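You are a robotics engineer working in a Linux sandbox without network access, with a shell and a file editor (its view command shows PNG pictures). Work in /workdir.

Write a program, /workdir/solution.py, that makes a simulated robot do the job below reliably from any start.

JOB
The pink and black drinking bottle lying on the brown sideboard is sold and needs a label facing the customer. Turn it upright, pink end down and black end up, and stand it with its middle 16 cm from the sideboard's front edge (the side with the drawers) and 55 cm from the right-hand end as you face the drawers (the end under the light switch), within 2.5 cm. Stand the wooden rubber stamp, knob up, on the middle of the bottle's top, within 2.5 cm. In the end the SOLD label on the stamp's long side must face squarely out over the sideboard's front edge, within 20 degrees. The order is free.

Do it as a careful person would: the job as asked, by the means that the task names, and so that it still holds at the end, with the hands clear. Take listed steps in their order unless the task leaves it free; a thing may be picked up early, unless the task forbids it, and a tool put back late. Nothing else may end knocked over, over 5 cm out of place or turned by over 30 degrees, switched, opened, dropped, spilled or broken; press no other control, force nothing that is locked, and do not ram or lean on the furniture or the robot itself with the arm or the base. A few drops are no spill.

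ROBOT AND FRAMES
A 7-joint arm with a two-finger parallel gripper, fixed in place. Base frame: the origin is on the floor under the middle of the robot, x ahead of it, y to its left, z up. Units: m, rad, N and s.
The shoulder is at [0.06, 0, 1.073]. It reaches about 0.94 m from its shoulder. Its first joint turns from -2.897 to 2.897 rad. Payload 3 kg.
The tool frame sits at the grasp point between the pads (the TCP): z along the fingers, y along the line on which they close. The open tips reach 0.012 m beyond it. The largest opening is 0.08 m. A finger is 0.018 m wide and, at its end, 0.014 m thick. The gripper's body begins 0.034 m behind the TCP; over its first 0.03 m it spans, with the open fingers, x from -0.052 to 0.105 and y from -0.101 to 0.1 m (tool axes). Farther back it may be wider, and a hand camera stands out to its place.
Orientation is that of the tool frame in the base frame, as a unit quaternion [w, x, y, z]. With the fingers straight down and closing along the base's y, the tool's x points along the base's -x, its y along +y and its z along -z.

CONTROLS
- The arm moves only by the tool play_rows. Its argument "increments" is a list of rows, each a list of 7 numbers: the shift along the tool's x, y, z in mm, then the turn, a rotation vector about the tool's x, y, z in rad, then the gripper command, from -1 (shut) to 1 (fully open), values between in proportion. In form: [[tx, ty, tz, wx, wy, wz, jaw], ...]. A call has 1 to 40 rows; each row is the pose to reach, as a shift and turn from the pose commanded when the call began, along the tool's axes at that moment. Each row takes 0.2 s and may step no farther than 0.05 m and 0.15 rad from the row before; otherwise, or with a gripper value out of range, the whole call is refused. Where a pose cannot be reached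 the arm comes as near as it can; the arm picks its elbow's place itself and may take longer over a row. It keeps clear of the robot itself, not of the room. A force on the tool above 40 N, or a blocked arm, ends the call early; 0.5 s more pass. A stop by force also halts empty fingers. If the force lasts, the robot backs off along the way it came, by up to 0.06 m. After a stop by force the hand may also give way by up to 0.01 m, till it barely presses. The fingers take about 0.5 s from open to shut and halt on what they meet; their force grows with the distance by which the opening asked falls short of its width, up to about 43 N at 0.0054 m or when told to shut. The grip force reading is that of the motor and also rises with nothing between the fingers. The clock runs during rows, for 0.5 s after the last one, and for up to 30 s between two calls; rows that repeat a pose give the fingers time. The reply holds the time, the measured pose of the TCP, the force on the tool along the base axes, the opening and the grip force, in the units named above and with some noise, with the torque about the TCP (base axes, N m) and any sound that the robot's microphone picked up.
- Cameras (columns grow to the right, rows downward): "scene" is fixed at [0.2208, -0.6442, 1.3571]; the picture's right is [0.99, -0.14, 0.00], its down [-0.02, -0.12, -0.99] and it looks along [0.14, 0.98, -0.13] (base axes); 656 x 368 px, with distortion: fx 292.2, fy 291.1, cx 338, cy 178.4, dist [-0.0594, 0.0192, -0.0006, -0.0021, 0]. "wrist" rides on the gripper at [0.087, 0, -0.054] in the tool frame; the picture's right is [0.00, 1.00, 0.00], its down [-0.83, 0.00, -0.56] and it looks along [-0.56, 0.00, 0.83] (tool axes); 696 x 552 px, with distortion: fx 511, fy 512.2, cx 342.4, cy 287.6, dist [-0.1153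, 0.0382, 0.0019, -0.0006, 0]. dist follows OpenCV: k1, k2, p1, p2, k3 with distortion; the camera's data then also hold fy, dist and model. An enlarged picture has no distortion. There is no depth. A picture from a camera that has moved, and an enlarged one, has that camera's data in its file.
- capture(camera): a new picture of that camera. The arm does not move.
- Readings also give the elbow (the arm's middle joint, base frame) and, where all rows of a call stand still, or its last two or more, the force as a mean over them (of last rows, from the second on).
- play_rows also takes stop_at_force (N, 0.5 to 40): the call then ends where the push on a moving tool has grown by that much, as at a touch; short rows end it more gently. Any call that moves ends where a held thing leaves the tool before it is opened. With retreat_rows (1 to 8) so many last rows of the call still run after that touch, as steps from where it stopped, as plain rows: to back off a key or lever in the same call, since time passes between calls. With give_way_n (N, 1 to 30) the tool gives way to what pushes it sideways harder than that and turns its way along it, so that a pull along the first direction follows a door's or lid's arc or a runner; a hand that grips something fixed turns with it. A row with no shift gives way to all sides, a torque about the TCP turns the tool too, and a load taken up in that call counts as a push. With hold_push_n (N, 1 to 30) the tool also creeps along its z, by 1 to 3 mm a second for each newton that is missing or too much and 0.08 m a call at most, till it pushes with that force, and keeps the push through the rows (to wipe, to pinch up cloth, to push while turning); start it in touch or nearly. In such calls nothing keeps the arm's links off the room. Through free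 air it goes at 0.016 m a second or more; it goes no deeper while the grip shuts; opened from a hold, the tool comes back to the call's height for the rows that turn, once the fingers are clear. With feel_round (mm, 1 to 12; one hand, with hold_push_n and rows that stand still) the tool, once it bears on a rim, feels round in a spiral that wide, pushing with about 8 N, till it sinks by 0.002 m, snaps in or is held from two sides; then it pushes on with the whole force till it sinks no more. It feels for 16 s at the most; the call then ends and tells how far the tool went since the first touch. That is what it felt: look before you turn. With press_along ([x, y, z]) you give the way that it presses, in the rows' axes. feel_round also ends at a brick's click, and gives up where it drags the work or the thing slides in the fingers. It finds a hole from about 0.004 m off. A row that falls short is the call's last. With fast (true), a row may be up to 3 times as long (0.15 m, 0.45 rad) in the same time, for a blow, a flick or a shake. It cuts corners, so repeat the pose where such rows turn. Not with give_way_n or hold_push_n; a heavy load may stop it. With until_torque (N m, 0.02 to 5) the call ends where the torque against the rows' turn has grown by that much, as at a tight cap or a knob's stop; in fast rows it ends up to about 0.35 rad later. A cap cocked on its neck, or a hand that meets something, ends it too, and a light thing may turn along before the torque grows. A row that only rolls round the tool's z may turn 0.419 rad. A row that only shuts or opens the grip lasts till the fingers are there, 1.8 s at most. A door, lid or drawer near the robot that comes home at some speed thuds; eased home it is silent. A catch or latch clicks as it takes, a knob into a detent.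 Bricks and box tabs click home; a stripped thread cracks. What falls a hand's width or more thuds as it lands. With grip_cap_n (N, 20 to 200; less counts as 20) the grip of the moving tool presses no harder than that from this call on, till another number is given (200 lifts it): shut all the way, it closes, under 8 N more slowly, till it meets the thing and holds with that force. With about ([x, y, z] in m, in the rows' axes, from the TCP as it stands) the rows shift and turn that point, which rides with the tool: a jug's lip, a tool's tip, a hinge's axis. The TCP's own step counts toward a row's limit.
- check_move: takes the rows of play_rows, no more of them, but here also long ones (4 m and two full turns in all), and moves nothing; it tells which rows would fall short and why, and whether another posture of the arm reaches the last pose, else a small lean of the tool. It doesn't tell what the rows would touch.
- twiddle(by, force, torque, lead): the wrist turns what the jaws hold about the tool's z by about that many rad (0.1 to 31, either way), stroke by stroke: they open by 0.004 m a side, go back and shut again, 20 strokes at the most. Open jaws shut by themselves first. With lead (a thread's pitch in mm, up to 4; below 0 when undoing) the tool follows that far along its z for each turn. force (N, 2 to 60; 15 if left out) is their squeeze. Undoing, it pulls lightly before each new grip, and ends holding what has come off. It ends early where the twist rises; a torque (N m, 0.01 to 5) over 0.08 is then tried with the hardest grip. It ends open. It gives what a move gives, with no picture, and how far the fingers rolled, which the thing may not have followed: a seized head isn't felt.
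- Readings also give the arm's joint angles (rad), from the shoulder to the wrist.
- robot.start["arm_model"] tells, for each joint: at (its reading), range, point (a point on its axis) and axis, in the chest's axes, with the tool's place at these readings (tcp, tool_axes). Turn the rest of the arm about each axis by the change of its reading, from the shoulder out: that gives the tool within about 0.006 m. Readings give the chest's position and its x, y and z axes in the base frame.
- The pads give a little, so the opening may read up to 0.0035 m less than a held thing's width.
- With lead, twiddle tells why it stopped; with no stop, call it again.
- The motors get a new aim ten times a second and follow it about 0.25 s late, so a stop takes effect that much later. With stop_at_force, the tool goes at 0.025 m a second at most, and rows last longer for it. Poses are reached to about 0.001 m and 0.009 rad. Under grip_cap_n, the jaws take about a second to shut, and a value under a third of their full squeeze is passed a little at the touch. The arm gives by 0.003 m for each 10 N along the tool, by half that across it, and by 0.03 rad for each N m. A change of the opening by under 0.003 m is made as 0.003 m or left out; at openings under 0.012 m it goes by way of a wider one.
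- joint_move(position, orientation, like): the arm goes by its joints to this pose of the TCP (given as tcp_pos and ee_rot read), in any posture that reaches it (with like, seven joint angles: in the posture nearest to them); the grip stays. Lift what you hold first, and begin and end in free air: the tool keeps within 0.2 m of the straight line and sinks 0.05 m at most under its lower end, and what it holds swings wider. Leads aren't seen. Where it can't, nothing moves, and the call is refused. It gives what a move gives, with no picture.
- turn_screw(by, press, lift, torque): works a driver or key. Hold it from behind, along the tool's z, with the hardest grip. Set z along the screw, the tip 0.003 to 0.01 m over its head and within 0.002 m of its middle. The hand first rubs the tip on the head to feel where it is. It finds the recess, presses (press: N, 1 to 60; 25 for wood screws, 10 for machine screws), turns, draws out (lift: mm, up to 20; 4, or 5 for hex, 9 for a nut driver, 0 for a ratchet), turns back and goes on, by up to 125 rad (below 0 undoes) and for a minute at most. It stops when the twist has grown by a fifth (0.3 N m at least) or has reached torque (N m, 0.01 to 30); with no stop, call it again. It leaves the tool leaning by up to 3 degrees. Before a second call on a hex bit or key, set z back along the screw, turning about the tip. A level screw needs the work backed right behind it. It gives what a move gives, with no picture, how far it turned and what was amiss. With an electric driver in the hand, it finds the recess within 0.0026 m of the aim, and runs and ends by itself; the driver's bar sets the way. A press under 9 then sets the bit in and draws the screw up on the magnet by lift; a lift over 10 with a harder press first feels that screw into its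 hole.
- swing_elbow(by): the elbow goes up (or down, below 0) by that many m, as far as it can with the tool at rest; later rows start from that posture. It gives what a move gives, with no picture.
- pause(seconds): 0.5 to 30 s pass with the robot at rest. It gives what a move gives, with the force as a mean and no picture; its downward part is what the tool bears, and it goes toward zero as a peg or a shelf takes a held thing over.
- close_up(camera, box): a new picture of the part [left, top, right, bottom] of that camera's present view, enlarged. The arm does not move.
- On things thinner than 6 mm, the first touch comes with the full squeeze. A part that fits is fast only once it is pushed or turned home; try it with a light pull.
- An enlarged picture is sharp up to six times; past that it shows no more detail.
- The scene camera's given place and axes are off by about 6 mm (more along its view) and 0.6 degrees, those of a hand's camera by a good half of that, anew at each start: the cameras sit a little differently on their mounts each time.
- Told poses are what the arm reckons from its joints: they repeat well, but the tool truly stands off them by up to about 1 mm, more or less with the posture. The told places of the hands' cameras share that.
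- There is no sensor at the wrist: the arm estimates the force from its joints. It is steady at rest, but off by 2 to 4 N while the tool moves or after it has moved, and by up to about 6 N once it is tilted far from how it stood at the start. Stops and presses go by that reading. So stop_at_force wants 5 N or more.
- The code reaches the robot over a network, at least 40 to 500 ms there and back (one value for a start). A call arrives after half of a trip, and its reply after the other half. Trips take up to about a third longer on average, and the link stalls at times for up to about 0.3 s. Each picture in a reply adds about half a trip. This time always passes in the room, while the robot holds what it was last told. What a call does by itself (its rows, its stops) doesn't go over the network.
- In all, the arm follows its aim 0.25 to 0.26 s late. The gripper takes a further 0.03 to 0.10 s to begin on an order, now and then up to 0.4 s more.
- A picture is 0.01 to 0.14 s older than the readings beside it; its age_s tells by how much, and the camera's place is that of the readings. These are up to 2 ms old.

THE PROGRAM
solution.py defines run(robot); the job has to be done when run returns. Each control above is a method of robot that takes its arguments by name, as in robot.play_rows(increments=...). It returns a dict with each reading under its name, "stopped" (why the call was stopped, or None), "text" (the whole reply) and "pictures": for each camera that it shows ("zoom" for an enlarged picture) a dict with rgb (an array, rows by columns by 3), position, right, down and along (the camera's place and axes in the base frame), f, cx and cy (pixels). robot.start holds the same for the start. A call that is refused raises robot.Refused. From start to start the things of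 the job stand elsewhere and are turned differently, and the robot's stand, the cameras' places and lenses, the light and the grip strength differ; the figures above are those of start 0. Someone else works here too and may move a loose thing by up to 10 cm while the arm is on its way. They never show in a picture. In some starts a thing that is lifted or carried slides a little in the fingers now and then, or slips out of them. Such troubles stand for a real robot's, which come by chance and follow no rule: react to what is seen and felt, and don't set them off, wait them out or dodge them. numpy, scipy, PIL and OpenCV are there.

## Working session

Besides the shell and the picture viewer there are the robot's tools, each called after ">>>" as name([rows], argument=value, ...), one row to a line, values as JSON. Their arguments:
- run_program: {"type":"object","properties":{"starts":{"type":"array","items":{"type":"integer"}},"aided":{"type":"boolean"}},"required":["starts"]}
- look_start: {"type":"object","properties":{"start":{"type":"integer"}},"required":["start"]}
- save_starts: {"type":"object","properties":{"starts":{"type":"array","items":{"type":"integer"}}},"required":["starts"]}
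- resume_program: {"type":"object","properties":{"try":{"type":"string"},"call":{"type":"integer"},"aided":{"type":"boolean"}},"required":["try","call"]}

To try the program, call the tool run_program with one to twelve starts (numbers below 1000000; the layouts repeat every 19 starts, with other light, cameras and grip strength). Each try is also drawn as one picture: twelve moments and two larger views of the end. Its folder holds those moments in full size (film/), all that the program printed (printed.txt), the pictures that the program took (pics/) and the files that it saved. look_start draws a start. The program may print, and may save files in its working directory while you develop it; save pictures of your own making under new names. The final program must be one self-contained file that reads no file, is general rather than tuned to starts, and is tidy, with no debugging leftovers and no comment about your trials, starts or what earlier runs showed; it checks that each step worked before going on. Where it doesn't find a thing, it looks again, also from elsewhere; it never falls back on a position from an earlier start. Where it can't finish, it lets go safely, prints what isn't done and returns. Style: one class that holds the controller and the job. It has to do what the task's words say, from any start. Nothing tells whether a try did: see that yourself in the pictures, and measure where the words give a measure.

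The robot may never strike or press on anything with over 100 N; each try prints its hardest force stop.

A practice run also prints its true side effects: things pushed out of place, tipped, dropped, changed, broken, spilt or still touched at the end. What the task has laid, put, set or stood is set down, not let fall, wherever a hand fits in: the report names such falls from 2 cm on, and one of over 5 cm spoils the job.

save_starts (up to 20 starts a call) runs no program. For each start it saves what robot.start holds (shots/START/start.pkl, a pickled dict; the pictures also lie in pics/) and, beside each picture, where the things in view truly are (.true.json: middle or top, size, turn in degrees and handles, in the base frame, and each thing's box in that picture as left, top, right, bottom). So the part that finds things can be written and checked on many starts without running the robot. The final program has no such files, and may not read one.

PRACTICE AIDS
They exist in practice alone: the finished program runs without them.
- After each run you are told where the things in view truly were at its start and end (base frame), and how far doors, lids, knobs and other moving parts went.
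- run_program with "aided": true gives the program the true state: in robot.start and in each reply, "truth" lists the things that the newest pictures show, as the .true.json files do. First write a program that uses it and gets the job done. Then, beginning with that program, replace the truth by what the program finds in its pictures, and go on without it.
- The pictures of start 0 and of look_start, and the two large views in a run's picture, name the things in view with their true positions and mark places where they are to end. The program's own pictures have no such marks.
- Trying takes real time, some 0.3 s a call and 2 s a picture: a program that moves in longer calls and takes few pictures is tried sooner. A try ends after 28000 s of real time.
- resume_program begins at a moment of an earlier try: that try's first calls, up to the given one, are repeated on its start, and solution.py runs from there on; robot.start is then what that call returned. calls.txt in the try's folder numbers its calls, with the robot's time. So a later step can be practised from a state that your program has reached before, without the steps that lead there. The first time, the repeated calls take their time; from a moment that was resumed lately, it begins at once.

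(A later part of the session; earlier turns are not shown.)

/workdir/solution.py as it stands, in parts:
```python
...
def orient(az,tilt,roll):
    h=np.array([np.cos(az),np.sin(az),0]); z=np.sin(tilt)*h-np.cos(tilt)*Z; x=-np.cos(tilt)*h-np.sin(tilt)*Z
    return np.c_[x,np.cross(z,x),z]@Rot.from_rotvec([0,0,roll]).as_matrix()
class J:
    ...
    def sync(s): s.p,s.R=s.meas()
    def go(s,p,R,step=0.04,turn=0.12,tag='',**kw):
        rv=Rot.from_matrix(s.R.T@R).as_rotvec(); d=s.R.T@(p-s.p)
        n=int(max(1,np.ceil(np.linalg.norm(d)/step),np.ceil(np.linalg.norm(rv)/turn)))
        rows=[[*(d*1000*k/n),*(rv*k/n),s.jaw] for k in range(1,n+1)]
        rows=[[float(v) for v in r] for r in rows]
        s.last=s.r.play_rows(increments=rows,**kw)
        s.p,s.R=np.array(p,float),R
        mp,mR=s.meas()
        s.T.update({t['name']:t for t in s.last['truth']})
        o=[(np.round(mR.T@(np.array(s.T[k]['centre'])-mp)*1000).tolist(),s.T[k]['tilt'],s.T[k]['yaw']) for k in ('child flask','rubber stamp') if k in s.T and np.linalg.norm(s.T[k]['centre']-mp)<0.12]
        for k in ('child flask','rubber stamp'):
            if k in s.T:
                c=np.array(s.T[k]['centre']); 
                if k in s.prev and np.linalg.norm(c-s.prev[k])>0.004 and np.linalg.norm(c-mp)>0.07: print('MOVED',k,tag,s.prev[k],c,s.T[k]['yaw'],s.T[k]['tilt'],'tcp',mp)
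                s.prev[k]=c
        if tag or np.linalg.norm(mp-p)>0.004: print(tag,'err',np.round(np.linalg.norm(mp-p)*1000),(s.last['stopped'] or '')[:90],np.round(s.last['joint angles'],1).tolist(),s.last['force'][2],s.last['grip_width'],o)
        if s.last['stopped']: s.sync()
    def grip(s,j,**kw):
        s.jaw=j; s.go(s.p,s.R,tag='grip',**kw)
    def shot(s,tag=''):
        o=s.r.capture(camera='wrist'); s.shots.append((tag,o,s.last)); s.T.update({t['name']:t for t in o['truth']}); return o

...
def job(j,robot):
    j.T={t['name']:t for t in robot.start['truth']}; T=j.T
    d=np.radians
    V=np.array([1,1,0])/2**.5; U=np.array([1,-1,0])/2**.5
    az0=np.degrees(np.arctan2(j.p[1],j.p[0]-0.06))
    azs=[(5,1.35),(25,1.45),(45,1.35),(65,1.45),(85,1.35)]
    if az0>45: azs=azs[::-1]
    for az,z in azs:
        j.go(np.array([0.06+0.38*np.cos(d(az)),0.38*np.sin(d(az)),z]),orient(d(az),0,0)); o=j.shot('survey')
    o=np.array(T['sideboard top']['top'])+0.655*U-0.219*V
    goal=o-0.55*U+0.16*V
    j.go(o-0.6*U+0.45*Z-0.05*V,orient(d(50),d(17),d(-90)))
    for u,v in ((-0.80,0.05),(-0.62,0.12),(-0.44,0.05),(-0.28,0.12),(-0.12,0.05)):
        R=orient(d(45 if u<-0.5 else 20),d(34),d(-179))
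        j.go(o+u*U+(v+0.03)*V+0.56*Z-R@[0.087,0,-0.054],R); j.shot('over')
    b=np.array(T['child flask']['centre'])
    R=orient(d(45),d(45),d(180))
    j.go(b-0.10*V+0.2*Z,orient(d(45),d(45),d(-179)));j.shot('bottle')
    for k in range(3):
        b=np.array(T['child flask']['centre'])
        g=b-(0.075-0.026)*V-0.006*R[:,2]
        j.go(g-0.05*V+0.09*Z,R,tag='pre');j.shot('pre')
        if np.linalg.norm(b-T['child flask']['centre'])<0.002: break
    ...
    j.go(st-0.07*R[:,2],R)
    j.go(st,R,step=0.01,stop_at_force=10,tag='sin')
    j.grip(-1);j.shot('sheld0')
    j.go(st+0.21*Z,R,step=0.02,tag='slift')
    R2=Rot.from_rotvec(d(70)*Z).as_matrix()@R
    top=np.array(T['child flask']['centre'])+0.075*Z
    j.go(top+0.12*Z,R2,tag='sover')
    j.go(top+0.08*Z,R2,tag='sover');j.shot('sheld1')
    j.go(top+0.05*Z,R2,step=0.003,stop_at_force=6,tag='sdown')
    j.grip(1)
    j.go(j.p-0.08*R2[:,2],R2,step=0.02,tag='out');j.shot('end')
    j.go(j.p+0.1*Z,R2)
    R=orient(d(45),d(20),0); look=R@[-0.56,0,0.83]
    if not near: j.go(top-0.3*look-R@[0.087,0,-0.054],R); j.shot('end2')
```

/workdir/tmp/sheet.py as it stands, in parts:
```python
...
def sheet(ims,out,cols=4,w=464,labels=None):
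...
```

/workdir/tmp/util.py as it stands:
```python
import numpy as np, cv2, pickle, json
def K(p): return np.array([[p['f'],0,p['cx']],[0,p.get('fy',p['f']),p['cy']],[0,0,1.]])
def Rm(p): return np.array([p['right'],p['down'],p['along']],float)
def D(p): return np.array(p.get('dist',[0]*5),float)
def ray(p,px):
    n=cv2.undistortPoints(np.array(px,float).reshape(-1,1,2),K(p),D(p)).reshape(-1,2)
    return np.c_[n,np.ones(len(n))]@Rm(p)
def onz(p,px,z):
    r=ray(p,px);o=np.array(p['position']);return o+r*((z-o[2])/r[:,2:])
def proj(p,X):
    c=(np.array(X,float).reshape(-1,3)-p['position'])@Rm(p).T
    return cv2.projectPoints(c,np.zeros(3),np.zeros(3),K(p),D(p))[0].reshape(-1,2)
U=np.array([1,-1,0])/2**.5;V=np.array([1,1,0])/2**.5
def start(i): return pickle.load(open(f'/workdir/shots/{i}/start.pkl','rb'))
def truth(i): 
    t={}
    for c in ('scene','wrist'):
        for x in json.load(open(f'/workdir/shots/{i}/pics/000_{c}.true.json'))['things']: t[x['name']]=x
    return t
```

>>> run_program(starts=[1,2,9,14], aided=true)

```text
start 1: the program ran to its end; ended at 97 s after 64 calls; force stops 0; side effects: none; picture: runs/005_start1/film.png
truly, at the start (base frame, m): child flask middle [0.244, 0.711, 0.836], turned 135.0 degrees; sideboard top top [0.351, 0.676, 0.8], turned -45.0 degrees; rubber stamp middle [0.568, 0.245, 0.839], turned -115.0 degrees; tall stick tin middle [0.686, 0.191, 0.895], turned 135.0 degrees
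truly, at the end (base frame, m): child flask middle [0.384, 0.563, 0.875], turned 36.0 degrees; sideboard top top [0.351, 0.676, 0.8], turned -45.0 degrees; rubber stamp middle [0.383, 0.563, 0.989], turned -49.0 degrees; radio tuning knob middle [0.36, 0.814, 0.856], turned to 0.0 degrees (shut 0.0, open 270.0); radio volume knob middle [0.327, 0.848, 0.856], turned to 0.0 degrees (shut 0.0, open 270.0)
truly, parts that move: rechargeable desk fan vanes turns from 0 (shut) to 180 (open) degrees: 0 at the start, 0 to 0 on the way, 0 at the end; light switch rocker turns from -7 (shut) to 7 (open) degrees: 7 at the start, 7 to 7 on the way, 7 at the end; second light switch rocker turns from -7 (shut) to 7 (open) degrees: 7 at the start, 7 to 7 on the way, 7 at the end; third light switch rocker turns from -7 (shut) to 7 (open) degrees: 7 at the start, 7 to 7 on the way, 7 at the end; radio tuning knob turns from 0 (shut) to 270 (open) degrees: 0 at the start, 0 to 0 on the way, 0 at the end; radio volume knob turns from 0 (shut) to 270 (open) degrees: 0 at the start, 0 to 0 on the way, 0 at the end; top sideboard drawer slides from 0 (shut) to 328 (open) mm: 0 at the start, 0 to 0 on the way, 0 at the end; second socket switch turns from -7 (shut) to 7 (open) degrees: 7 at the start, 7 to 7 on the way, 7 at the end
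pre err 0.0  [1.0, 0.4, 0.4, 2.1, -1.6, 0.6, -1.2] 3.8 0.08 []
in err 1.0  [1.1, 0.7, 0.3, 1.9, -1.8, 0.5, -1.1] 2.3 0.08 [([34.0, 0.0, 41.0], 90, 135.0)]
grip err 1.0  [1.1, 0.7, 0.3, 1.9, -1.8, 0.5, -1.1] 2.3 0.0709 [([34.0, 0.0, 41.0], 90, 135.0)]
lift err 1.0  [1.1, 0.6, 0.4, 1.9, -1.7, 0.5, -1.1] -1.1 0.0709 [([34.0, 1.0, 41.0], 90, 136.0)]
lift err 0.0  [1.0, 0.5, 0.4, 1.9, -1.5, 0.5, -1.3] 1.1 0.0709 [([34.0, 0.0, 41.0], 90, 136.0)]
roll err 0.0  [0.9, 0.3, 0.3, 2.1, -1.6, 0.3, 0.2] 1.4 0.0709 [([32.0, -1.0, 41.0], 60, 94.0)]
roll err 1.0  [0.7, 0.3, 0.3, 2.1, -1.8, 0.2, 1.8] 0.2 0.0709 [([32.0, 1.0, 41.0], 0, 36.0)]
down err 9.0 stopped in row 13: the force on the tool changed by as much as was asked; the commanded po [0.7, 0.4, 0.3, 2.1, -1.9, 0.2, 2.0] 3.5 0.0709 [([33.0, 0.0, 41.0], 1, 36.0)]
grip err 0.0  [0.7, 0.4, 0.3, 2.1, -1.9, 0.2, 2.0] 2.8 0.08 [([32.0, 1.0, 42.0], 0, 36.0)]
out err 0.0  [0.7, 0.1, 0.3, 2.3, -1.8, 0.2, 1.9] 0.6 0.08 []
spre err 1.0  [0.2, 0.2, 0.3, 2.3, -0.5, 0.6, 1.3] 2.3 0.08 [([6.0, 0.0, 92.0], 0, -115.0)]
sin err 1.0  [0.2, 0.4, 0.2, 2.2, -0.7, 0.5, 1.4] 0.5 0.08 [([6.0, 0.0, 22.0], 0, -115.0)]
grip err 1.0  [0.2, 0.4, 0.2, 2.2, -0.7, 0.5, 1.4] 0.1 0.0302 [([6.0, 0.0, 22.0], 0, -115.0)]
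slift err 1.0  [0.2, -0.0, 0.3, 2.1, -0.3, 0.9, 1.1] -0.2 0.0302 [([6.0, -0.0, 23.0], 0, -116.0)]
sover err 1.0  [0.5, 0.2, 0.6, 1.9, -0.3, 0.8, 0.4] 0.4 0.0302 [([5.0, 0.0, 22.0], 1, -49.0)]
sover err 0.0  [0.5, 0.3, 0.6, 2.0, -0.3, 0.7, 0.5] 2.5 0.0302 [([5.0, 0.0, 22.0], 1, -49.0)]
sdown err 12.0 stopped in row 9: the force on the tool changed by as much as was asked; the commanded pos [0.5, 0.3, 0.6, 2.0, -0.4, 0.7, 0.5] 2.4 0.0302 [([6.0, -0.0, 22.0], 1, -49.0)]
grip err 0.0  [0.5, 0.3, 0.6, 2.0, -0.4, 0.7, 0.5] 1.3 0.08 [([7.0, 0.0, 22.0], 0, -49.0)]
out err 1.0  [0.4, 0.1, 0.7, 2.0, -0.2, 0.8, 0.4] 0.1 0.08 [([7.0, 1.0, 102.0], 0, -49.0)]

start 2: the program ran to its end; ended at 99 s after 64 calls; force stops 0; side effects: none; picture: runs/005_start2/film.png
truly, at the start (base frame, m): child flask middle [0.385, 0.711, 0.836], turned 135.0 degrees; sideboard top top [0.492, 0.676, 0.8], turned -45.0 degrees; rubber stamp middle [0.569, 0.481, 0.839], turned -115.0 degrees
truly, at the end (base frame, m): child flask middle [0.525, 0.562, 0.875], turned 36.0 degrees; sideboard top top [0.492, 0.676, 0.8], turned -45.0 degrees; rubber stamp middle [0.525, 0.562, 0.989], turned -45.0 degrees; ink pad middle [0.749, 0.452, 0.808], turned -45.0 degrees
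truly, parts that move: rechargeable desk fan vanes turns from 0 (shut) to 180 (open) degrees: 0 at the start, 0 to 0 on the way, 0 at the end; rechargeable desk fan speed dial turns from 0 (shut) to 120 (open) degrees: 0 at the start, 0 to 0 on the way, 0 at the end; radio tuning knob turns from 0 (shut) to 270 (open) degrees: 0 at the start, 0 to 0 on the way, 0 at the end; radio volume knob turns from 0 (shut) to 270 (open) degrees: 0 at the start, 0 to 0 on the way, 0 at the end
pre err 1.0  [1.7, 0.6, -0.7, 2.0, -1.3, -0.0, -1.4] 1.4 0.0801 []
in err 1.0  [1.7, 0.9, -0.7, 1.7, -1.3, -0.1, -1.2] 0.6 0.0801 [([35.0, 1.0, 41.0], 90, 135.0)]
grip err 1.0  [1.7, 0.9, -0.7, 1.7, -1.3, -0.1, -1.2] 0.4 0.071 [([35.0, 1.0, 41.0], 90, 135.0)]
lift err 0.0  [1.6, 0.8, -0.6, 1.7, -1.3, -0.1, -1.4] -1.2 0.071 [([35.0, 1.0, 42.0], 90, 136.0)]
lift err 0.0  [1.4, 0.6, -0.4, 1.8, -1.1, 0.1, -1.7] -1.1 0.071 [([35.0, 1.0, 41.0], 90, 136.0)]
roll err 1.0  [1.4, 0.5, -0.5, 2.0, -0.6, -0.1, -0.7] 0.0 0.071 [([34.0, 0.0, 41.0], 60, 94.0)]
roll err 0.0  [1.1, 0.5, -0.2, 2.0, 0.1, -0.2, 0.1] -1.4 0.071 [([35.0, 0.0, 42.0], 0, 36.0)]
down err 11.0 stopped in row 13: the force on the tool changed by as much as was asked; the commanded po [1.1, 0.6, -0.2, 2.0, 0.1, -0.2, 0.1] 2.1 0.071 [([35.0, -0.0, 41.0], 0, 36.0)]
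grip err 0.0  [1.1, 0.6, -0.2, 2.0, 0.1, -0.2, 0.1] 1.5 0.0801 [([34.0, 1.0, 42.0], 0, 36.0)]
out err 1.0  [1.2, 0.3, -0.3, 2.2, 0.1, -0.2, 0.1] 0.5 0.0801 []
spre err 0.0  [0.7, 0.6, -0.0, 1.6, 0.4, 0.9, -1.6] 0.1 0.0801 [([6.0, -0.0, 91.0], 0, -115.0)]
sin err 1.0  [0.7, 0.7, -0.0, 1.6, 0.4, 0.8, -1.6] -0.1 0.0801 [([-92.0, -2.0, 10.0], 0, 36.0), ([6.0, -1.0, 21.0], 0, -115.0)]
grip err 1.0  [0.7, 0.7, -0.0, 1.6, 0.4, 0.8, -1.6] 0.3 0.0304 [([-92.0, -2.0, 10.0], 0, 36.0), ([5.0, -0.0, 21.0], 0, -115.0)]
slift err 1.0  [0.7, 0.5, -0.0, 1.5, 0.3, 1.2, -1.5] -0.9 0.0304 [([6.0, -1.0, 20.0], 0, -115.0)]
sover err 1.0  [0.8, 0.9, 0.1, 0.7, 0.1, 1.8, -2.4] 1.5 0.0304 [([6.0, -1.0, 21.0], 0, -45.0)]
sover err 1.0  [0.8, 0.8, 0.1, 0.9, 0.1, 1.6, -2.4] -0.3 0.0304 [([6.0, -0.0, 20.0], 1, -45.0)]
sdown err 11.0 stopped in row 10: the force on the tool changed by as much as was asked; the commanded po [0.8, 0.8, 0.1, 0.9, 0.1, 1.6, -2.4] 1.2 0.0304 [([6.0, -0.0, 21.0], 0, -45.0)]
grip err 0.0  [0.8, 0.8, 0.1, 0.9, 0.1, 1.6, -2.4] 0.4 0.0798 [([6.0, -0.0, 21.0], 0, -45.0)]
out err 39.0  [0.8, 1.0, 0.1, 0.5, 0.1, 1.8, -2.4] 0.6 0.0798 [([6.0, -1.0, 63.0], 0, -45.0)]
 err 128.0  [0.8, 1.0, 0.2, 0.5, 0.0, 1.9, -2.4] 0.2 0.0798 [([10.0, -2.0, 72.0], 0, -45.0)]

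start 9: the program ran to its end; ended at 109 s after 64 calls; force stops 0; side effects: none; picture: runs/005_start9/film.png
truly, at the start (base frame, m): child flask middle [0.279, 0.675, 0.836], turned 135.0 degrees; sideboard top top [0.386, 0.641, 0.8], turned -45.0 degrees; rubber stamp middle [0.663, 0.248, 0.839], turned -115.0 degrees
truly, at the end (base frame, m): child flask middle [0.421, 0.525, 0.875], turned 36.0 degrees; sideboard top top [0.386, 0.641, 0.8], turned -45.0 degrees; rubber stamp middle [0.419, 0.525, 0.989], turned -45.0 degrees; radio tuning knob middle [0.396, 0.779, 0.856], turned to 0.0 degrees (shut 0.0, open 270.0); radio volume knob middle [0.362, 0.812, 0.856], turned to 0.0 degrees (shut 0.0, open 270.0)
truly, parts that move: rechargeable desk fan vanes turns from 0 (shut) to 180 (open) degrees: 0 at the start, 0 to 0 on the way, 0 at the end; radio tuning knob turns from 0 (shut) to 270 (open) degrees: 0 at the start, 0 to 0 on the way, 0 at the end; radio volume knob turns from 0 (shut) to 270 (open) degrees: 0 at the start, 0 to 0 on the way, 0 at the end; second socket switch turns from -7 (shut) to 7 (open) degrees: 7 at the start, 7 to 7 on the way, 7 at the end; rechargeable desk fan speed dial turns from 0 (shut) to 120 (open) degrees: 0 at the start, 0 to 0 on the way, 0 at the end; socket switch turns from -7 (shut) to 7 (open) degrees: -7 at the start, -7 to -7 on the way, -7 at the end
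pre err 0.0  [1.6, 0.3, -0.3, 2.2, -1.6, 0.3, -1.1] 1.1 0.0799 []
in err 1.0  [1.5, 0.6, -0.3, 1.9, -1.8, 0.2, -0.9] 1.3 0.0799 [([34.0, -1.0, 40.0], 90, 135.0)]
grip err 1.0  [1.5, 0.6, -0.3, 1.9, -1.8, 0.2, -0.8] 1.1 0.0709 [([35.0, 0.0, 41.0], 90, 135.0)]
lift err 1.0  [1.5, 0.5, -0.3, 2.0, -1.7, 0.2, -1.0] -1.0 0.0709 [([35.0, -1.0, 41.0], 90, 136.0)]
lift err 0.0  [1.5, 0.4, -0.3, 2.0, -1.4, 0.3, -1.3] -1.7 0.0709 [([35.0, -0.0, 41.0], 90, 137.0)]
roll err 1.0  [1.4, 0.3, -0.4, 2.1, -1.6, 0.1, 0.3] -0.7 0.0709 [([34.0, -1.0, 41.0], 61, 94.0)]
roll err 1.0  [1.0, 0.3, -0.2, 2.1, -1.9, 0.0, 2.0] -2.8 0.0709 [([34.0, -0.0, 41.0], 1, 36.0)]
down err 10.0 stopped in row 13: the force on the tool changed by as much as was asked; the commanded po [0.6, 0.4, 0.3, 2.1, -2.1, 0.1, 2.1] 0.9 0.0709 [([34.0, -1.0, 41.0], 0, 36.0)]
grip err 0.0  [0.6, 0.4, 0.3, 2.1, -2.1, 0.1, 2.1] 0.3 0.0799 [([34.0, -1.0, 42.0], 0, 36.0)]
out err 0.0  [0.6, 0.1, 0.3, 2.3, -1.9, 0.1, 1.9] 0.1 0.0799 []
spre err 2.0  [0.5, 0.5, -0.0, 1.8, -0.3, 0.9, 1.7] 0.4 0.0799 [([6.0, -0.0, 93.0], 0, -115.0)]
sin err 2.0  [0.5, 0.6, -0.0, 1.8, -0.4, 0.7, 1.7] 0.5 0.0799 [([7.0, 0.0, 23.0], 0, -115.0)]
grip err 2.0  [0.5, 0.6, -0.0, 1.8, -0.4, 0.7, 1.7] 0.1 0.0302 [([8.0, -1.0, 23.0], 0, -115.0)]
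slift err 2.0  [0.5, 0.3, -0.0, 1.7, -0.3, 1.2, 1.6] -1.4 0.0302 [([8.0, -0.0, 23.0], 0, -115.0)]
sover err 1.0  [0.7, 0.2, 0.3, 1.9, -0.3, 0.9, 1.0] -0.4 0.0302 [([8.0, -1.0, 23.0], 0, -45.0)]
sover err 1.0  [0.7, 0.2, 0.3, 1.9, -0.4, 0.8, 1.0] 0.8 0.0302 [([7.0, -0.0, 23.0], 0, -45.0)]
sdown err 13.0 stopped in row 9: the force on the tool changed by as much as was asked; the commanded pos [0.7, 0.3, 0.3, 2.0, -0.4, 0.8, 1.0] 2.9 0.0302 [([8.0, -0.0, 23.0], 0, -45.0)]
grip err 0.0  [0.7, 0.3, 0.3, 2.0, -0.4, 0.8, 1.0] 1.9 0.0797 [([8.0, -0.0, 23.0], 0, -45.0)]
out err 1.0  [0.7, 0.1, 0.3, 1.9, -0.3, 0.9, 1.0] -0.8 0.0797 [([7.0, 0.0, 103.0], 0, -45.0)]

start 14: the program ran to its end; ended at 87 s after 64 calls; force stops 0; side effects: none; picture: runs/005_start14/film.png
truly, at the start (base frame, m): child flask middle [0.315, 0.781, 0.836], turned 135.0 degrees; sideboard top top [0.421, 0.747, 0.8], turned -45.0 degrees; rubber stamp middle [0.698, 0.4, 0.839], turned -115.0 degrees
truly, at the end (base frame, m): child flask middle [0.455, 0.631, 0.875], turned 37.0 degrees; rubber stamp middle [0.456, 0.631, 0.989], turned -43.0 degrees; radio tuning knob middle [0.431, 0.885, 0.856], turned to 0.0 degrees (shut 0.0, open 270.0)
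truly, parts that move: rechargeable desk fan vanes turns from 0 (shut) to 180 (open) degrees: 0 at the start, 0 to 0 on the way, 0 at the end; light switch rocker turns from -7 (shut) to 7 (open) degrees: 7 at the start, 7 to 7 on the way, 7 at the end; second light switch rocker turns from -7 (shut) to 7 (open) degrees: 7 at the start, 7 to 7 on the way, 7 at the end; third light switch rocker turns from -7 (shut) to 7 (open) degrees: 7 at the start, 7 to 7 on the way, 7 at the end; top sideboard drawer slides from 0 (shut) to 328 (open) mm: 0 at the start, 0 to 0 on the way, 0 at the end; rechargeable desk fan speed dial turns from 0 (shut) to 120 (open) degrees: 0 at the start, 0 to 0 on the way, 0 at the end; radio tuning knob turns from 0 (shut) to 270 (open) degrees: 0 at the start, 0 to 0 on the way, 0 at the end; radio volume knob turns from 0 (shut) to 270 (open) degrees: 0 at the start, 0 to 0 on the way, 0 at the end
pre err 0.0  [1.8, 0.6, -0.6, 1.9, -0.9, 0.1, -1.7] 1.6 0.08 []
in err 1.0  [1.7, 0.9, -0.6, 1.6, -0.8, 0.1, -1.7] 1.2 0.08 [([34.0, -1.0, 40.0], 90, 135.0)]
grip err 1.0  [1.7, 0.9, -0.6, 1.6, -0.8, 0.0, -1.7] 1.2 0.0709 [([34.0, -1.0, 41.0], 90, 136.0)]
lift err 1.0  [1.7, 0.9, -0.5, 1.6, -0.8, 0.1, -1.7] -2.7 0.0709 [([34.0, -1.0, 41.0], 90, 137.0)]
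lift err 1.0  [1.6, 0.7, -0.4, 1.7, -0.8, 0.2, -1.8] -0.6 0.0709 [([35.0, -1.0, 41.0], 90, 137.0)]
roll err 1.0  [1.7, 0.7, -0.6, 1.9, -0.2, 0.0, -0.8] -0.1 0.0709 [([34.0, -0.0, 41.0], 61, 94.0)]
roll err 1.0  [1.5, 0.6, -0.5, 1.9, 0.5, -0.1, -0.0] -1.0 0.0709 [([35.0, -0.0, 41.0], 0, 37.0)]
down err 11.0 stopped in row 13: the force on the tool changed by as much as was asked; the commanded po [1.5, 0.7, -0.4, 1.9, 0.5, -0.1, -0.0] 0.4 0.0709 [([35.0, -1.0, 41.0], 0, 37.0)]
grip err 0.0  [1.5, 0.7, -0.4, 1.9, 0.5, -0.1, -0.0] 0.4 0.08 [([35.0, -1.0, 41.0], 0, 37.0)]
out err 1.0  [1.7, 0.5, -0.6, 2.1, 0.5, -0.1, -0.0] 1.0 0.08 []
spre err 2.0  [1.2, 1.1, -1.0, 1.1, 0.7, 1.3, 1.5] -0.8 0.08 [([6.0, 1.0, 92.0], 0, -115.0)]
sin err 1.0  [1.2, 1.2, -1.0, 1.2, 0.7, 1.2, 1.5] -1.1 0.08 [([6.0, 1.0, 21.0], 0, -115.0)]
grip err 2.0  [1.2, 1.2, -1.0, 1.2, 0.7, 1.2, 1.5] -0.9 0.0302 [([5.0, 0.0, 21.0], 1, -115.0)]
slift err 2.0  [1.1, 1.0, -1.1, 0.9, 0.6, 1.6, 1.5] -1.0 0.0302 [([6.0, 0.0, 21.0], 1, -115.0)]
sover err 1.0  [1.7, 0.8, -1.0, 1.3, 0.5, 1.2, 0.7] -1.6 0.0302 [([6.0, 0.0, 23.0], 2, -43.0)]
sover err 0.0  [1.7, 0.8, -1.0, 1.4, 0.5, 1.1, 0.7] -0.5 0.0302 [([5.0, 0.0, 23.0], 2, -43.0)]
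sdown err 13.0 stopped in row 9: the force on the tool changed by as much as was asked; the commanded pos [1.7, 0.8, -1.0, 1.4, 0.5, 1.1, 0.7] 0.0 0.0302 [([6.0, 0.0, 23.0], 1, -43.0)]
grip err 0.0  [1.7, 0.8, -1.0, 1.4, 0.5, 1.1, 0.7] 0.2 0.08 [([5.0, 0.0, 23.0], 0, -43.0)]
out err 1.0  [1.8, 0.7, -1.0, 1.3, 0.4, 1.2, 0.8] -0.5 0.08 [([5.0, 0.0, 103.0], 0, -43.0)]
```

```bash
cd /workdir && cat > tmp/ba.py <<'E'
import sys,time,glob; sys.path.insert(0,'/workdir/tmp')
from util import *
from scipy.spatial.transform import Rotation as Rot
from scipy.optimize import least_squares
def load(run):
    S=pickle.load(open(run+'/shots.pkl','rb')); out=[]; 
    for tag,o,last in S:
        p=dict(list(o['pictures'].values())[0]); p['tag']=tag; p['truth']={t['name']:t for t in o.get('truth',[])}; p['last']=last; out.append(p)
    return out
def feats(p):
    g=cv2.cvtColor(p['rgb'],cv2.COLOR_RGB2GRAY)
    g=(255*np.sqrt(g/255.)).astype(np.uint8)
    m=np.full(g.shape,255,np.uint8); m[420:,:190]=0; m[420:,-200:]=0
    k,d=cv2.SIFT_create(1500,contrastThreshold=0.01).detectAndCompute(g,m)
    n=cv2.undistortPoints(np.array([x.pt for x in k]).reshape(-1,1,2),K(p),D(p)).reshape(-1,2)
    n=np.c_[n,np.ones(len(n))]
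    return n/np.linalg.norm(n,axis=1,keepdims=True),d
def ba(P,verbose=True):
    F=[feats(p) for p in P]; A=[];B=[];I=[];J=[]
    for i in range(len(P)):
        for j in range(i):
            m=cv2.BFMatcher().knnMatch(F[i][1],F[j][1],k=2)
            for a,b in m:
                if a.distance<0.75*b.distance: A.append(F[i][0][a.queryIdx]);B.append(F[j][0][a.trainIdx]);I.append(i);J.append(j)
    A,B,I,J=map(np.array,(A,B,I,J))
    R=np.array([Rm(p).T for p in P]); O=np.array([p['position'] for p in P])
    def geo(x):
        Rc=R@Rot.from_rotvec(x[:3]).as_matrix(); Oc=O+R@x[3:]
        a=np.einsum('nij,nj->ni',Rc[I],A); b=np.einsum('nij,nj->ni',Rc[J],B); t=Oc[J]-Oc[I]
        e=np.sum(np.cross(a,b)*t,1)/np.sqrt(np.sum(np.cross(a,t)**2+np.cross(b,t)**2,1))
        n=np.cross(a,b); s=np.sum(np.cross(t,b)*n,1)/np.sum(n*n,1)
        return e*511,Oc[I]+s[:,None]*a
    keep=np.abs(geo(np.zeros(6))[0])<10
    sig=np.array([.005]*3+[.003]*3)
    x=np.zeros(6)
    for sc in (3,0.7):
        r=least_squares(lambda x:np.r_[geo(x)[0][keep],x/sig],x,loss='cauchy',f_scale=sc,x_scale=sig); x=r.x
    e,X=geo(x); ok=np.abs(e)<1.0
    if verbose:
        C=np.linalg.inv(r.jac.T@r.jac)
        z=X[ok,2]; h=np.histogram(z,np.arange(0.5,1.1,0.004))[0]; z0=0.502+0.004*np.argmax(h)
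        print(len(e),keep.sum(),ok.sum(),'med0 %.2f med %.2f'%(np.median(np.abs(geo(x*0)[0][keep])),np.median(np.abs(e[keep]))),'mrad/mm',np.round(x*1000,1),'sd',np.round(np.sqrt(np.diag(C))*1000,1),'z %.4f'%np.median(z[np.abs(z-z0)<0.006]),np.sum(np.abs(z-z0)<0.006))
    return x,X[ok]
def fix(p,x):
    q=dict(p); R=Rm(p).T; q['position']=p['position']+R@x[3:]; q['right'],q['down'],q['along']=(R@Rot.from_rotvec(x[:3]).as_matrix()).T; return q
if __name__=='__main__':
  for run in sorted(glob.glob('/workdir/runs/005*')):
    P=load(run); t=time.time()
    print(run)
    ba([p for p in P if p['tag'] in('survey',)])
    ba([p for p in P if p['tag'] in('survey','over')])
    ba([p for p in P if p['tag'] in('survey','over')][::2])
    ba([p for p in P if p['tag'] in('survey','over')][1::2])
    print(time.time()-t)
E
python3 tmp/ba.py
```

```text
/workdir/runs/005_start1
892 598 431 med0 0.79 med 0.35 mrad/mm [-1.8 -1.1 -2.  -1.3 -4.8 -0.7] sd [2.3 3.8 5.5 2.  2.8 3.5] z 0.7977 106
2439 1340 994 med0 0.85 med 0.37 mrad/mm [ 0.7 -0.1 -3.3 -1.2 -1.7 -2.7] sd [1.4 0.4 0.4 0.3 1.2 1.8] z 0.8013 459
395 181 127 med0 1.55 med 0.46 mrad/mm [ 4.1 -0.5 -3.8 -1.1 -0.1 -0.1] sd [2.1 0.6 0.9 0.4 1.7 2.8] z 0.7989 60
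477 230 178 med0 1.11 med 0.32 mrad/mm [-1.3 -0.2 -3.6 -0.9 -2.5 -5.3] sd [3.5 0.6 0.8 0.5 2.5 4.2] z 0.8028 75
6.824893474578857
/workdir/runs/005_start14
1419 1155 982 med0 0.46 med 0.23 mrad/mm [-5.  -0.3  2.3  0.4 -0.2 -0.7] sd [1.5 3.4 4.9 1.8 2.  2.8] z 0.7988 444
3654 2720 2363 med0 0.53 med 0.22 mrad/mm [-4.3 -0.9  2.   1.2  2.6 -3.1] sd [0.9 0.4 0.2 0.4 0.8 1.1] z 0.8007 1649
619 402 329 med0 0.91 med 0.26 mrad/mm [-6.1 -0.1  2.3  0.3  0.  -0.2] sd [2.2 0.6 0.4 0.4 1.8 2.7] z 0.7968 253
619 441 381 med0 0.75 med 0.21 mrad/mm [-2.3 -1.3  1.6  1.7  3.7 -1.8] sd [2.4 0.9 0.4 0.7 1.9 2.7] z 0.7995 282
6.199436902999878
/workdir/runs/005_start2
1313 1027 864 med0 0.77 med 0.22 mrad/mm [ 4.1  1.5  2.7  0.5 -1.  -0.5] sd [1.5 4.  5.8 2.1 2.1 2.9] z 0.8019 404
3522 2437 2065 med0 0.73 med 0.21 mrad/mm [ 3.4  1.3  1.8  1.6  0.  -1.5] sd [0.9 0.5 0.2 0.4 0.8 1.2] z 0.8012 1444
615 378 319 med0 1.12 med 0.22 mrad/mm [ 3.4  1.3  2.   1.5 -0.5 -0.1] sd [1.7 0.8 0.4 0.6 1.6 2.6] z 0.7995 232
603 412 341 med0 1.11 med 0.21 mrad/mm [ 3.1  2.9  1.8  0.3 -0.5 -0.7] sd [2.2 0.8 0.4 0.6 1.7 2.4] z 0.8001 242
6.36037278175354
/workdir/runs/005_start9
1103 796 614 med0 0.41 med 0.30 mrad/mm [ 3.3 -0.5 -0.6 -0.7  1.1  0.5] sd [2.  2.7 3.9 1.5 2.3 3. ] z 0.7995 197
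3257 2054 1601 med0 0.54 med 0.28 mrad/mm [ 4.5  2.1 -2.  -1.3  1.   0.5] sd [0.9 0.5 0.2 0.4 0.8 1.3] z 0.8028 937
615 361 260 med0 0.71 med 0.35 mrad/mm [ 1.7  1.4 -2.  -0.9 -0.7 -0.1] sd [2.3 0.8 0.5 0.6 1.8 2.7] z 0.8030 160
596 335 278 med0 0.71 med 0.25 mrad/mm [ 8.5  0.4 -2.2  0.2  4.1 -0.4] sd [1.3 0.7 0.5 0.5 1.2 2.3] z 0.8050 175
6.623541355133057
```

```bash
cd /workdir && python3 -c "
import sys; sys.path.insert(0,'tmp')
from ba import *; from sheet import sheet
ims=[]
for r in ('005_start1','005_start14'):
    P=load('runs/'+r); ims+=[p['rgb'][:,:,::-1] for p in P if p['tag'] in('survey','over')]
sheet(ims,'tmp/a.png',5,330)"
```

```text
(no output)
```

View /workdir/tmp/a.png

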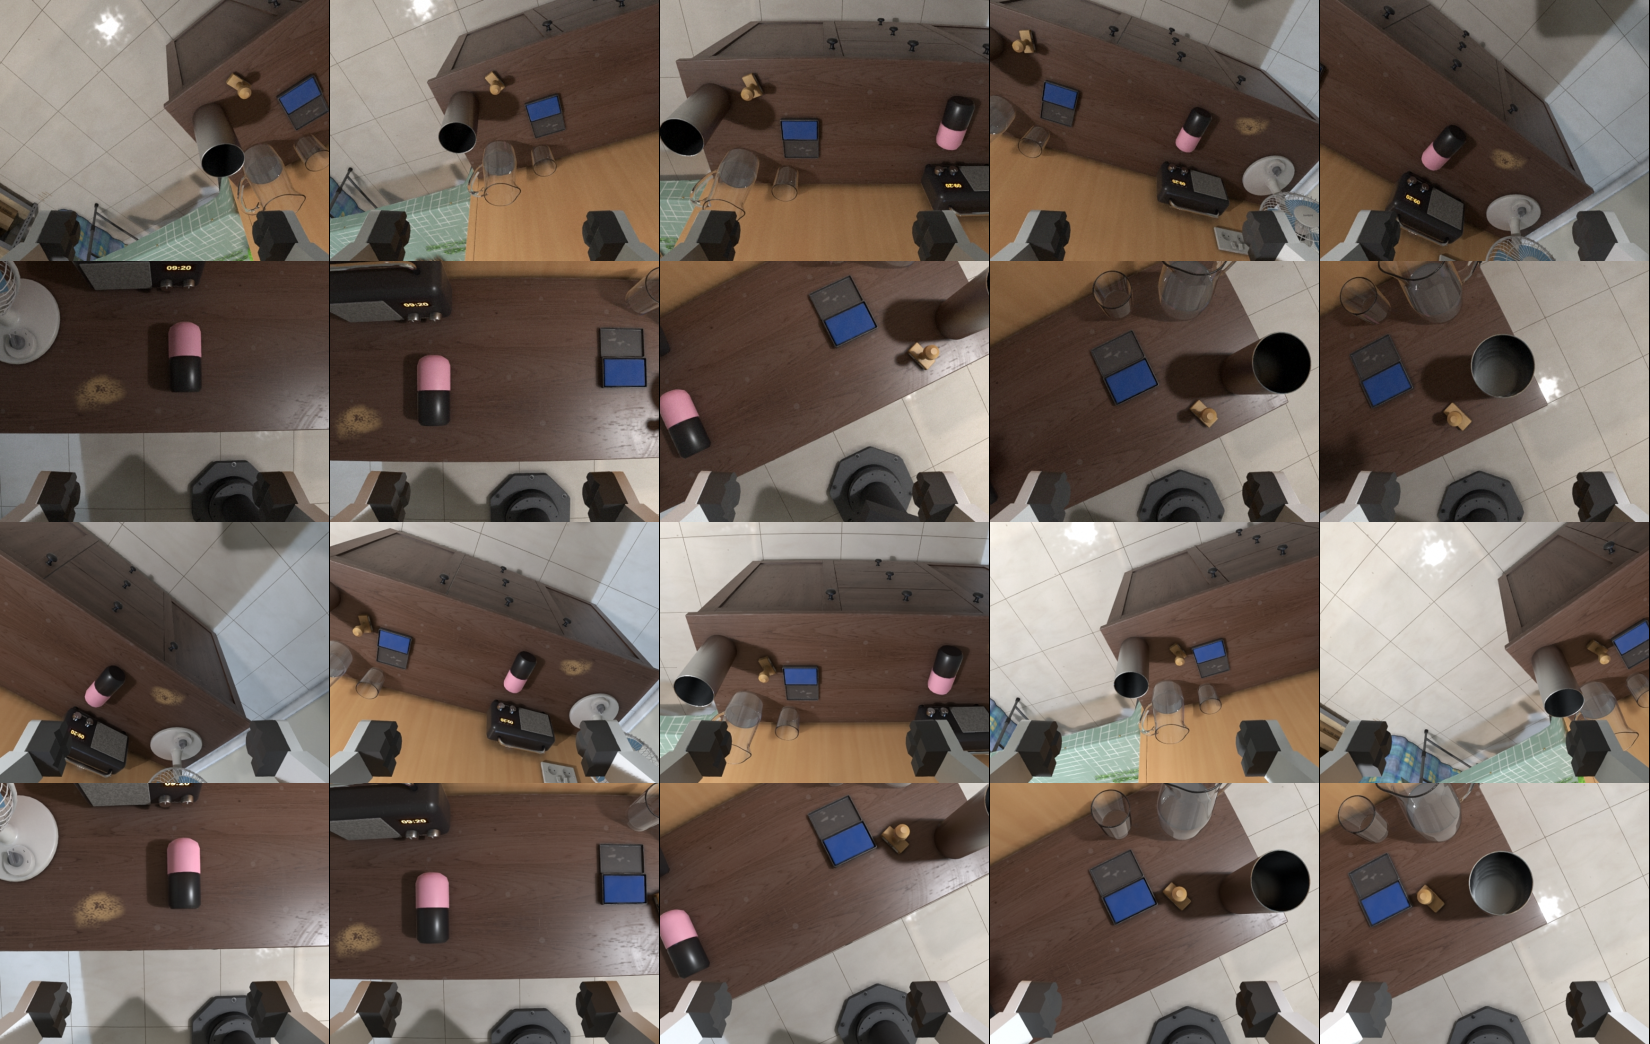

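```bash
cd /workdir && cat > tmp/mvs.py <<'E'
import sys,time,glob; sys.path.insert(0,'/workdir/tmp')
from ba import *
from scipy import ndimage as ndi
def undist(p):
    im=cv2.undistort(p['rgb'],K(p),D(p)); return im
def Hmat(p,o,ex,ey):
    return K(p)@Rm(p)@np.c_[ex,ey,o-p['position']]
def sweep(P,o,cell=0.003,top=0.45,dz=0.005,th=0.35,need=3):
    W,H=int(1.45/cell),int(0.56/cell); o0=o-1.35*U-0.06*V
    G=[];M=[]
    for p in P:
        g=np.sqrt(cv2.cvtColor(undist(p),cv2.COLOR_RGB2GRAY).astype(np.float32)/255); g=cv2.GaussianBlur(g,(0,0),1.0)
        m=np.ones_like(g); m[420:,:190]=0; m[420:,-200:]=0
        G.append(np.dstack([g,m]))
    levels=np.arange(0,top,dz); best=[np.zeros((276,348),np.float32) for _ in P]; arg=[np.zeros((276,348),int) for _ in P]
    half=np.diag([.5,.5,1])
    for k,h in enumerate(levels):
        Hs=[Hmat(p,o0+[0,0,h],U*cell,V*cell) for p in P]
        S=np.zeros((H,W),np.float32);Q=S.copy();N=S.copy()
        for g,Hm in zip(G,Hs):
            w=cv2.warpPerspective(g,Hm,(W,H),flags=cv2.INTER_LINEAR|cv2.WARP_INVERSE_MAP,borderMode=cv2.BORDER_CONSTANT)
            m=cv2.erode((w[...,1]>0.99).astype(np.float32),np.ones((7,7)))
            d=w[...,0]-cv2.GaussianBlur(w[...,0],(0,0),1.3)
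            n=d/np.sqrt(cv2.GaussianBlur(d*d,(0,0),2)+0.004**2)*m
            S+=n;Q+=n*n;N+=m
        sc=cv2.GaussianBlur(S*S-Q,(0,0),2)/np.maximum(N*(N-1),12)
        for i,Hm in enumerate(Hs):
            b=cv2.warpPerspective(sc,half@Hm,(348,276)); u=b>best[i]; best[i][u]=b[u]; arg[i][u]=k
    votes=np.zeros((len(levels),H//2+1,W//2+1),np.uint8)
    for p,b,a in zip(P,best,arg):
        ys,xs=np.nonzero(b>th); h=levels[a[ys,xs]]
        r=np.c_[xs*2,ys*2,np.ones(len(xs))]@np.linalg.inv(K(p)).T@Rm(p)
        X=p['position']+r*((o[2]+h-p['position'][2])/r[:,2])[:,None]-o0
        iu=np.clip((X@U/cell/2).round().astype(int),0,W//2);iv=np.clip((X@V/cell/2).round().astype(int),0,H//2)
        v=np.zeros_like(votes); v[a[ys,xs],iv,iu]=1; votes+=v
    occ=votes>=need
    lab,n=ndi.label(occ,np.ones((3,3,3))); sz=np.bincount(lab.ravel()); occ&=sz[lab]>=8
    hm=(occ*levels[:,None,None]).max(0); hm[~occ.any(0)]=-1
    return hm
def show(hm):
    c=cv2.applyColorMap(np.uint8(np.clip(hm/0.3,0,1)*255),cv2.COLORMAP_JET); c[hm<0]=0
    return cv2.resize(c[::-1],None,fx=3,fy=3,interpolation=0)
if __name__=='__main__':
  ims=[]
  for run in sorted(glob.glob('/workdir/runs/005*')):
    P=[p for p in load(run) if p['tag'] in('survey','over')]
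    x,X=ba(P,False); P=[fix(p,x) for p in P]
    o=np.array(P[2]['truth']['sideboard top']['top'])+0.655*U-0.219*V
    t=time.time(); ims.append(np.hstack([show(sweep(P,o,th=0.2,need=3)),show(sweep(P,o,th=0.3,need=3))])); print(time.time()-t)
  cv2.imwrite('/workdir/tmp/a.png',np.vstack(ims))
E
python3 tmp/mvs.py
```

```text
13.633432626724243
13.509478092193604
10.06848430633545
11.35703444480896
```

View /workdir/tmp/a.png

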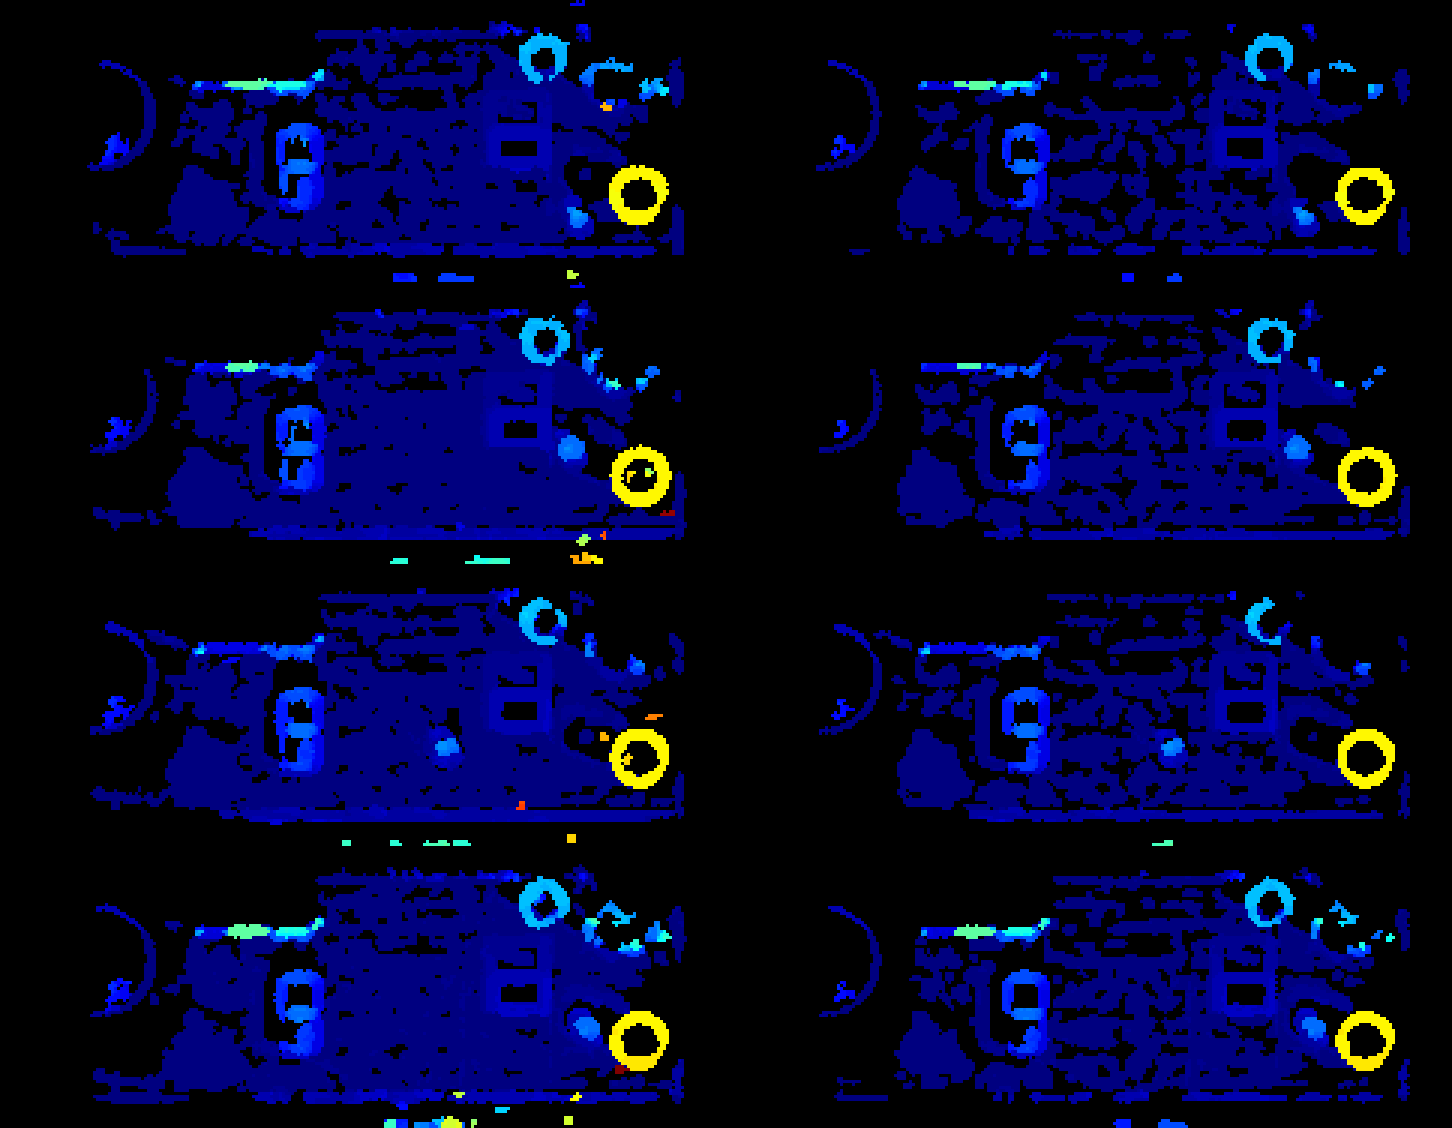

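```bash
cd /workdir && python3 - <<'E'
s=open('solution.py').read()
a=s.index("        if tag or np.linalg.norm(mp-p)>0.004"); b=s.index("        if s.last['stopped']: s.sync()")
s=s[:a]+"""        if s.jaw<0 and o:
            h=min(o,key=lambda t:np.linalg.norm(t[0]))
            if getattr(s,'h',None) is not None and np.linalg.norm(np.array(h[0])-s.h)>3.5: print('SLID',tag,s.h,h,s.last['grip_width'])
            s.h=np.array(h[0])
        if s.jaw>0: s.h=None
        st=s.last['stopped']
        if st and 'as much as was asked' not in st or (s.jaw<0 and s.last['grip_width']<0.02): print('STOP',tag,st,s.last['grip_width'],np.round(mp,3),[(s.T[k]['centre'],s.T[k]['tilt'],s.T[k]['yaw']) for k in ('child flask','rubber stamp')])
"""+s[b:]
s=s.replace("z]),orient(d(az),0,0)); o=j.shot('survey')","z]),orient(d(az),d(10),0)); o=j.shot('survey')")
s=s.replace("""R=orient(d(45 if u<-0.5 else 20),d(34),d(-179))
        j.go(o+u*U+(v+0.03)*V+0.56*Z""","""R=orient(d(45),d(46),d(-179 if u<-0.5 else -165))
        j.go(o+u*U+(v)*V+0.62*Z""")
s=s.replace("j.go(j.p+0.1*Z,R2)\n","j.go(j.p+0.03*Z,R2)\n")
s=s.replace("    j.go(top+0.05*Z,R2,step=0.003","    if j.last['grip_width']<0.02: j.grip(1); j.shot('lost'); return\n    j.go(top+0.05*Z,R2,step=0.003")
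open('solution.py','w').write(s)
E
```

```text
(no output)
```

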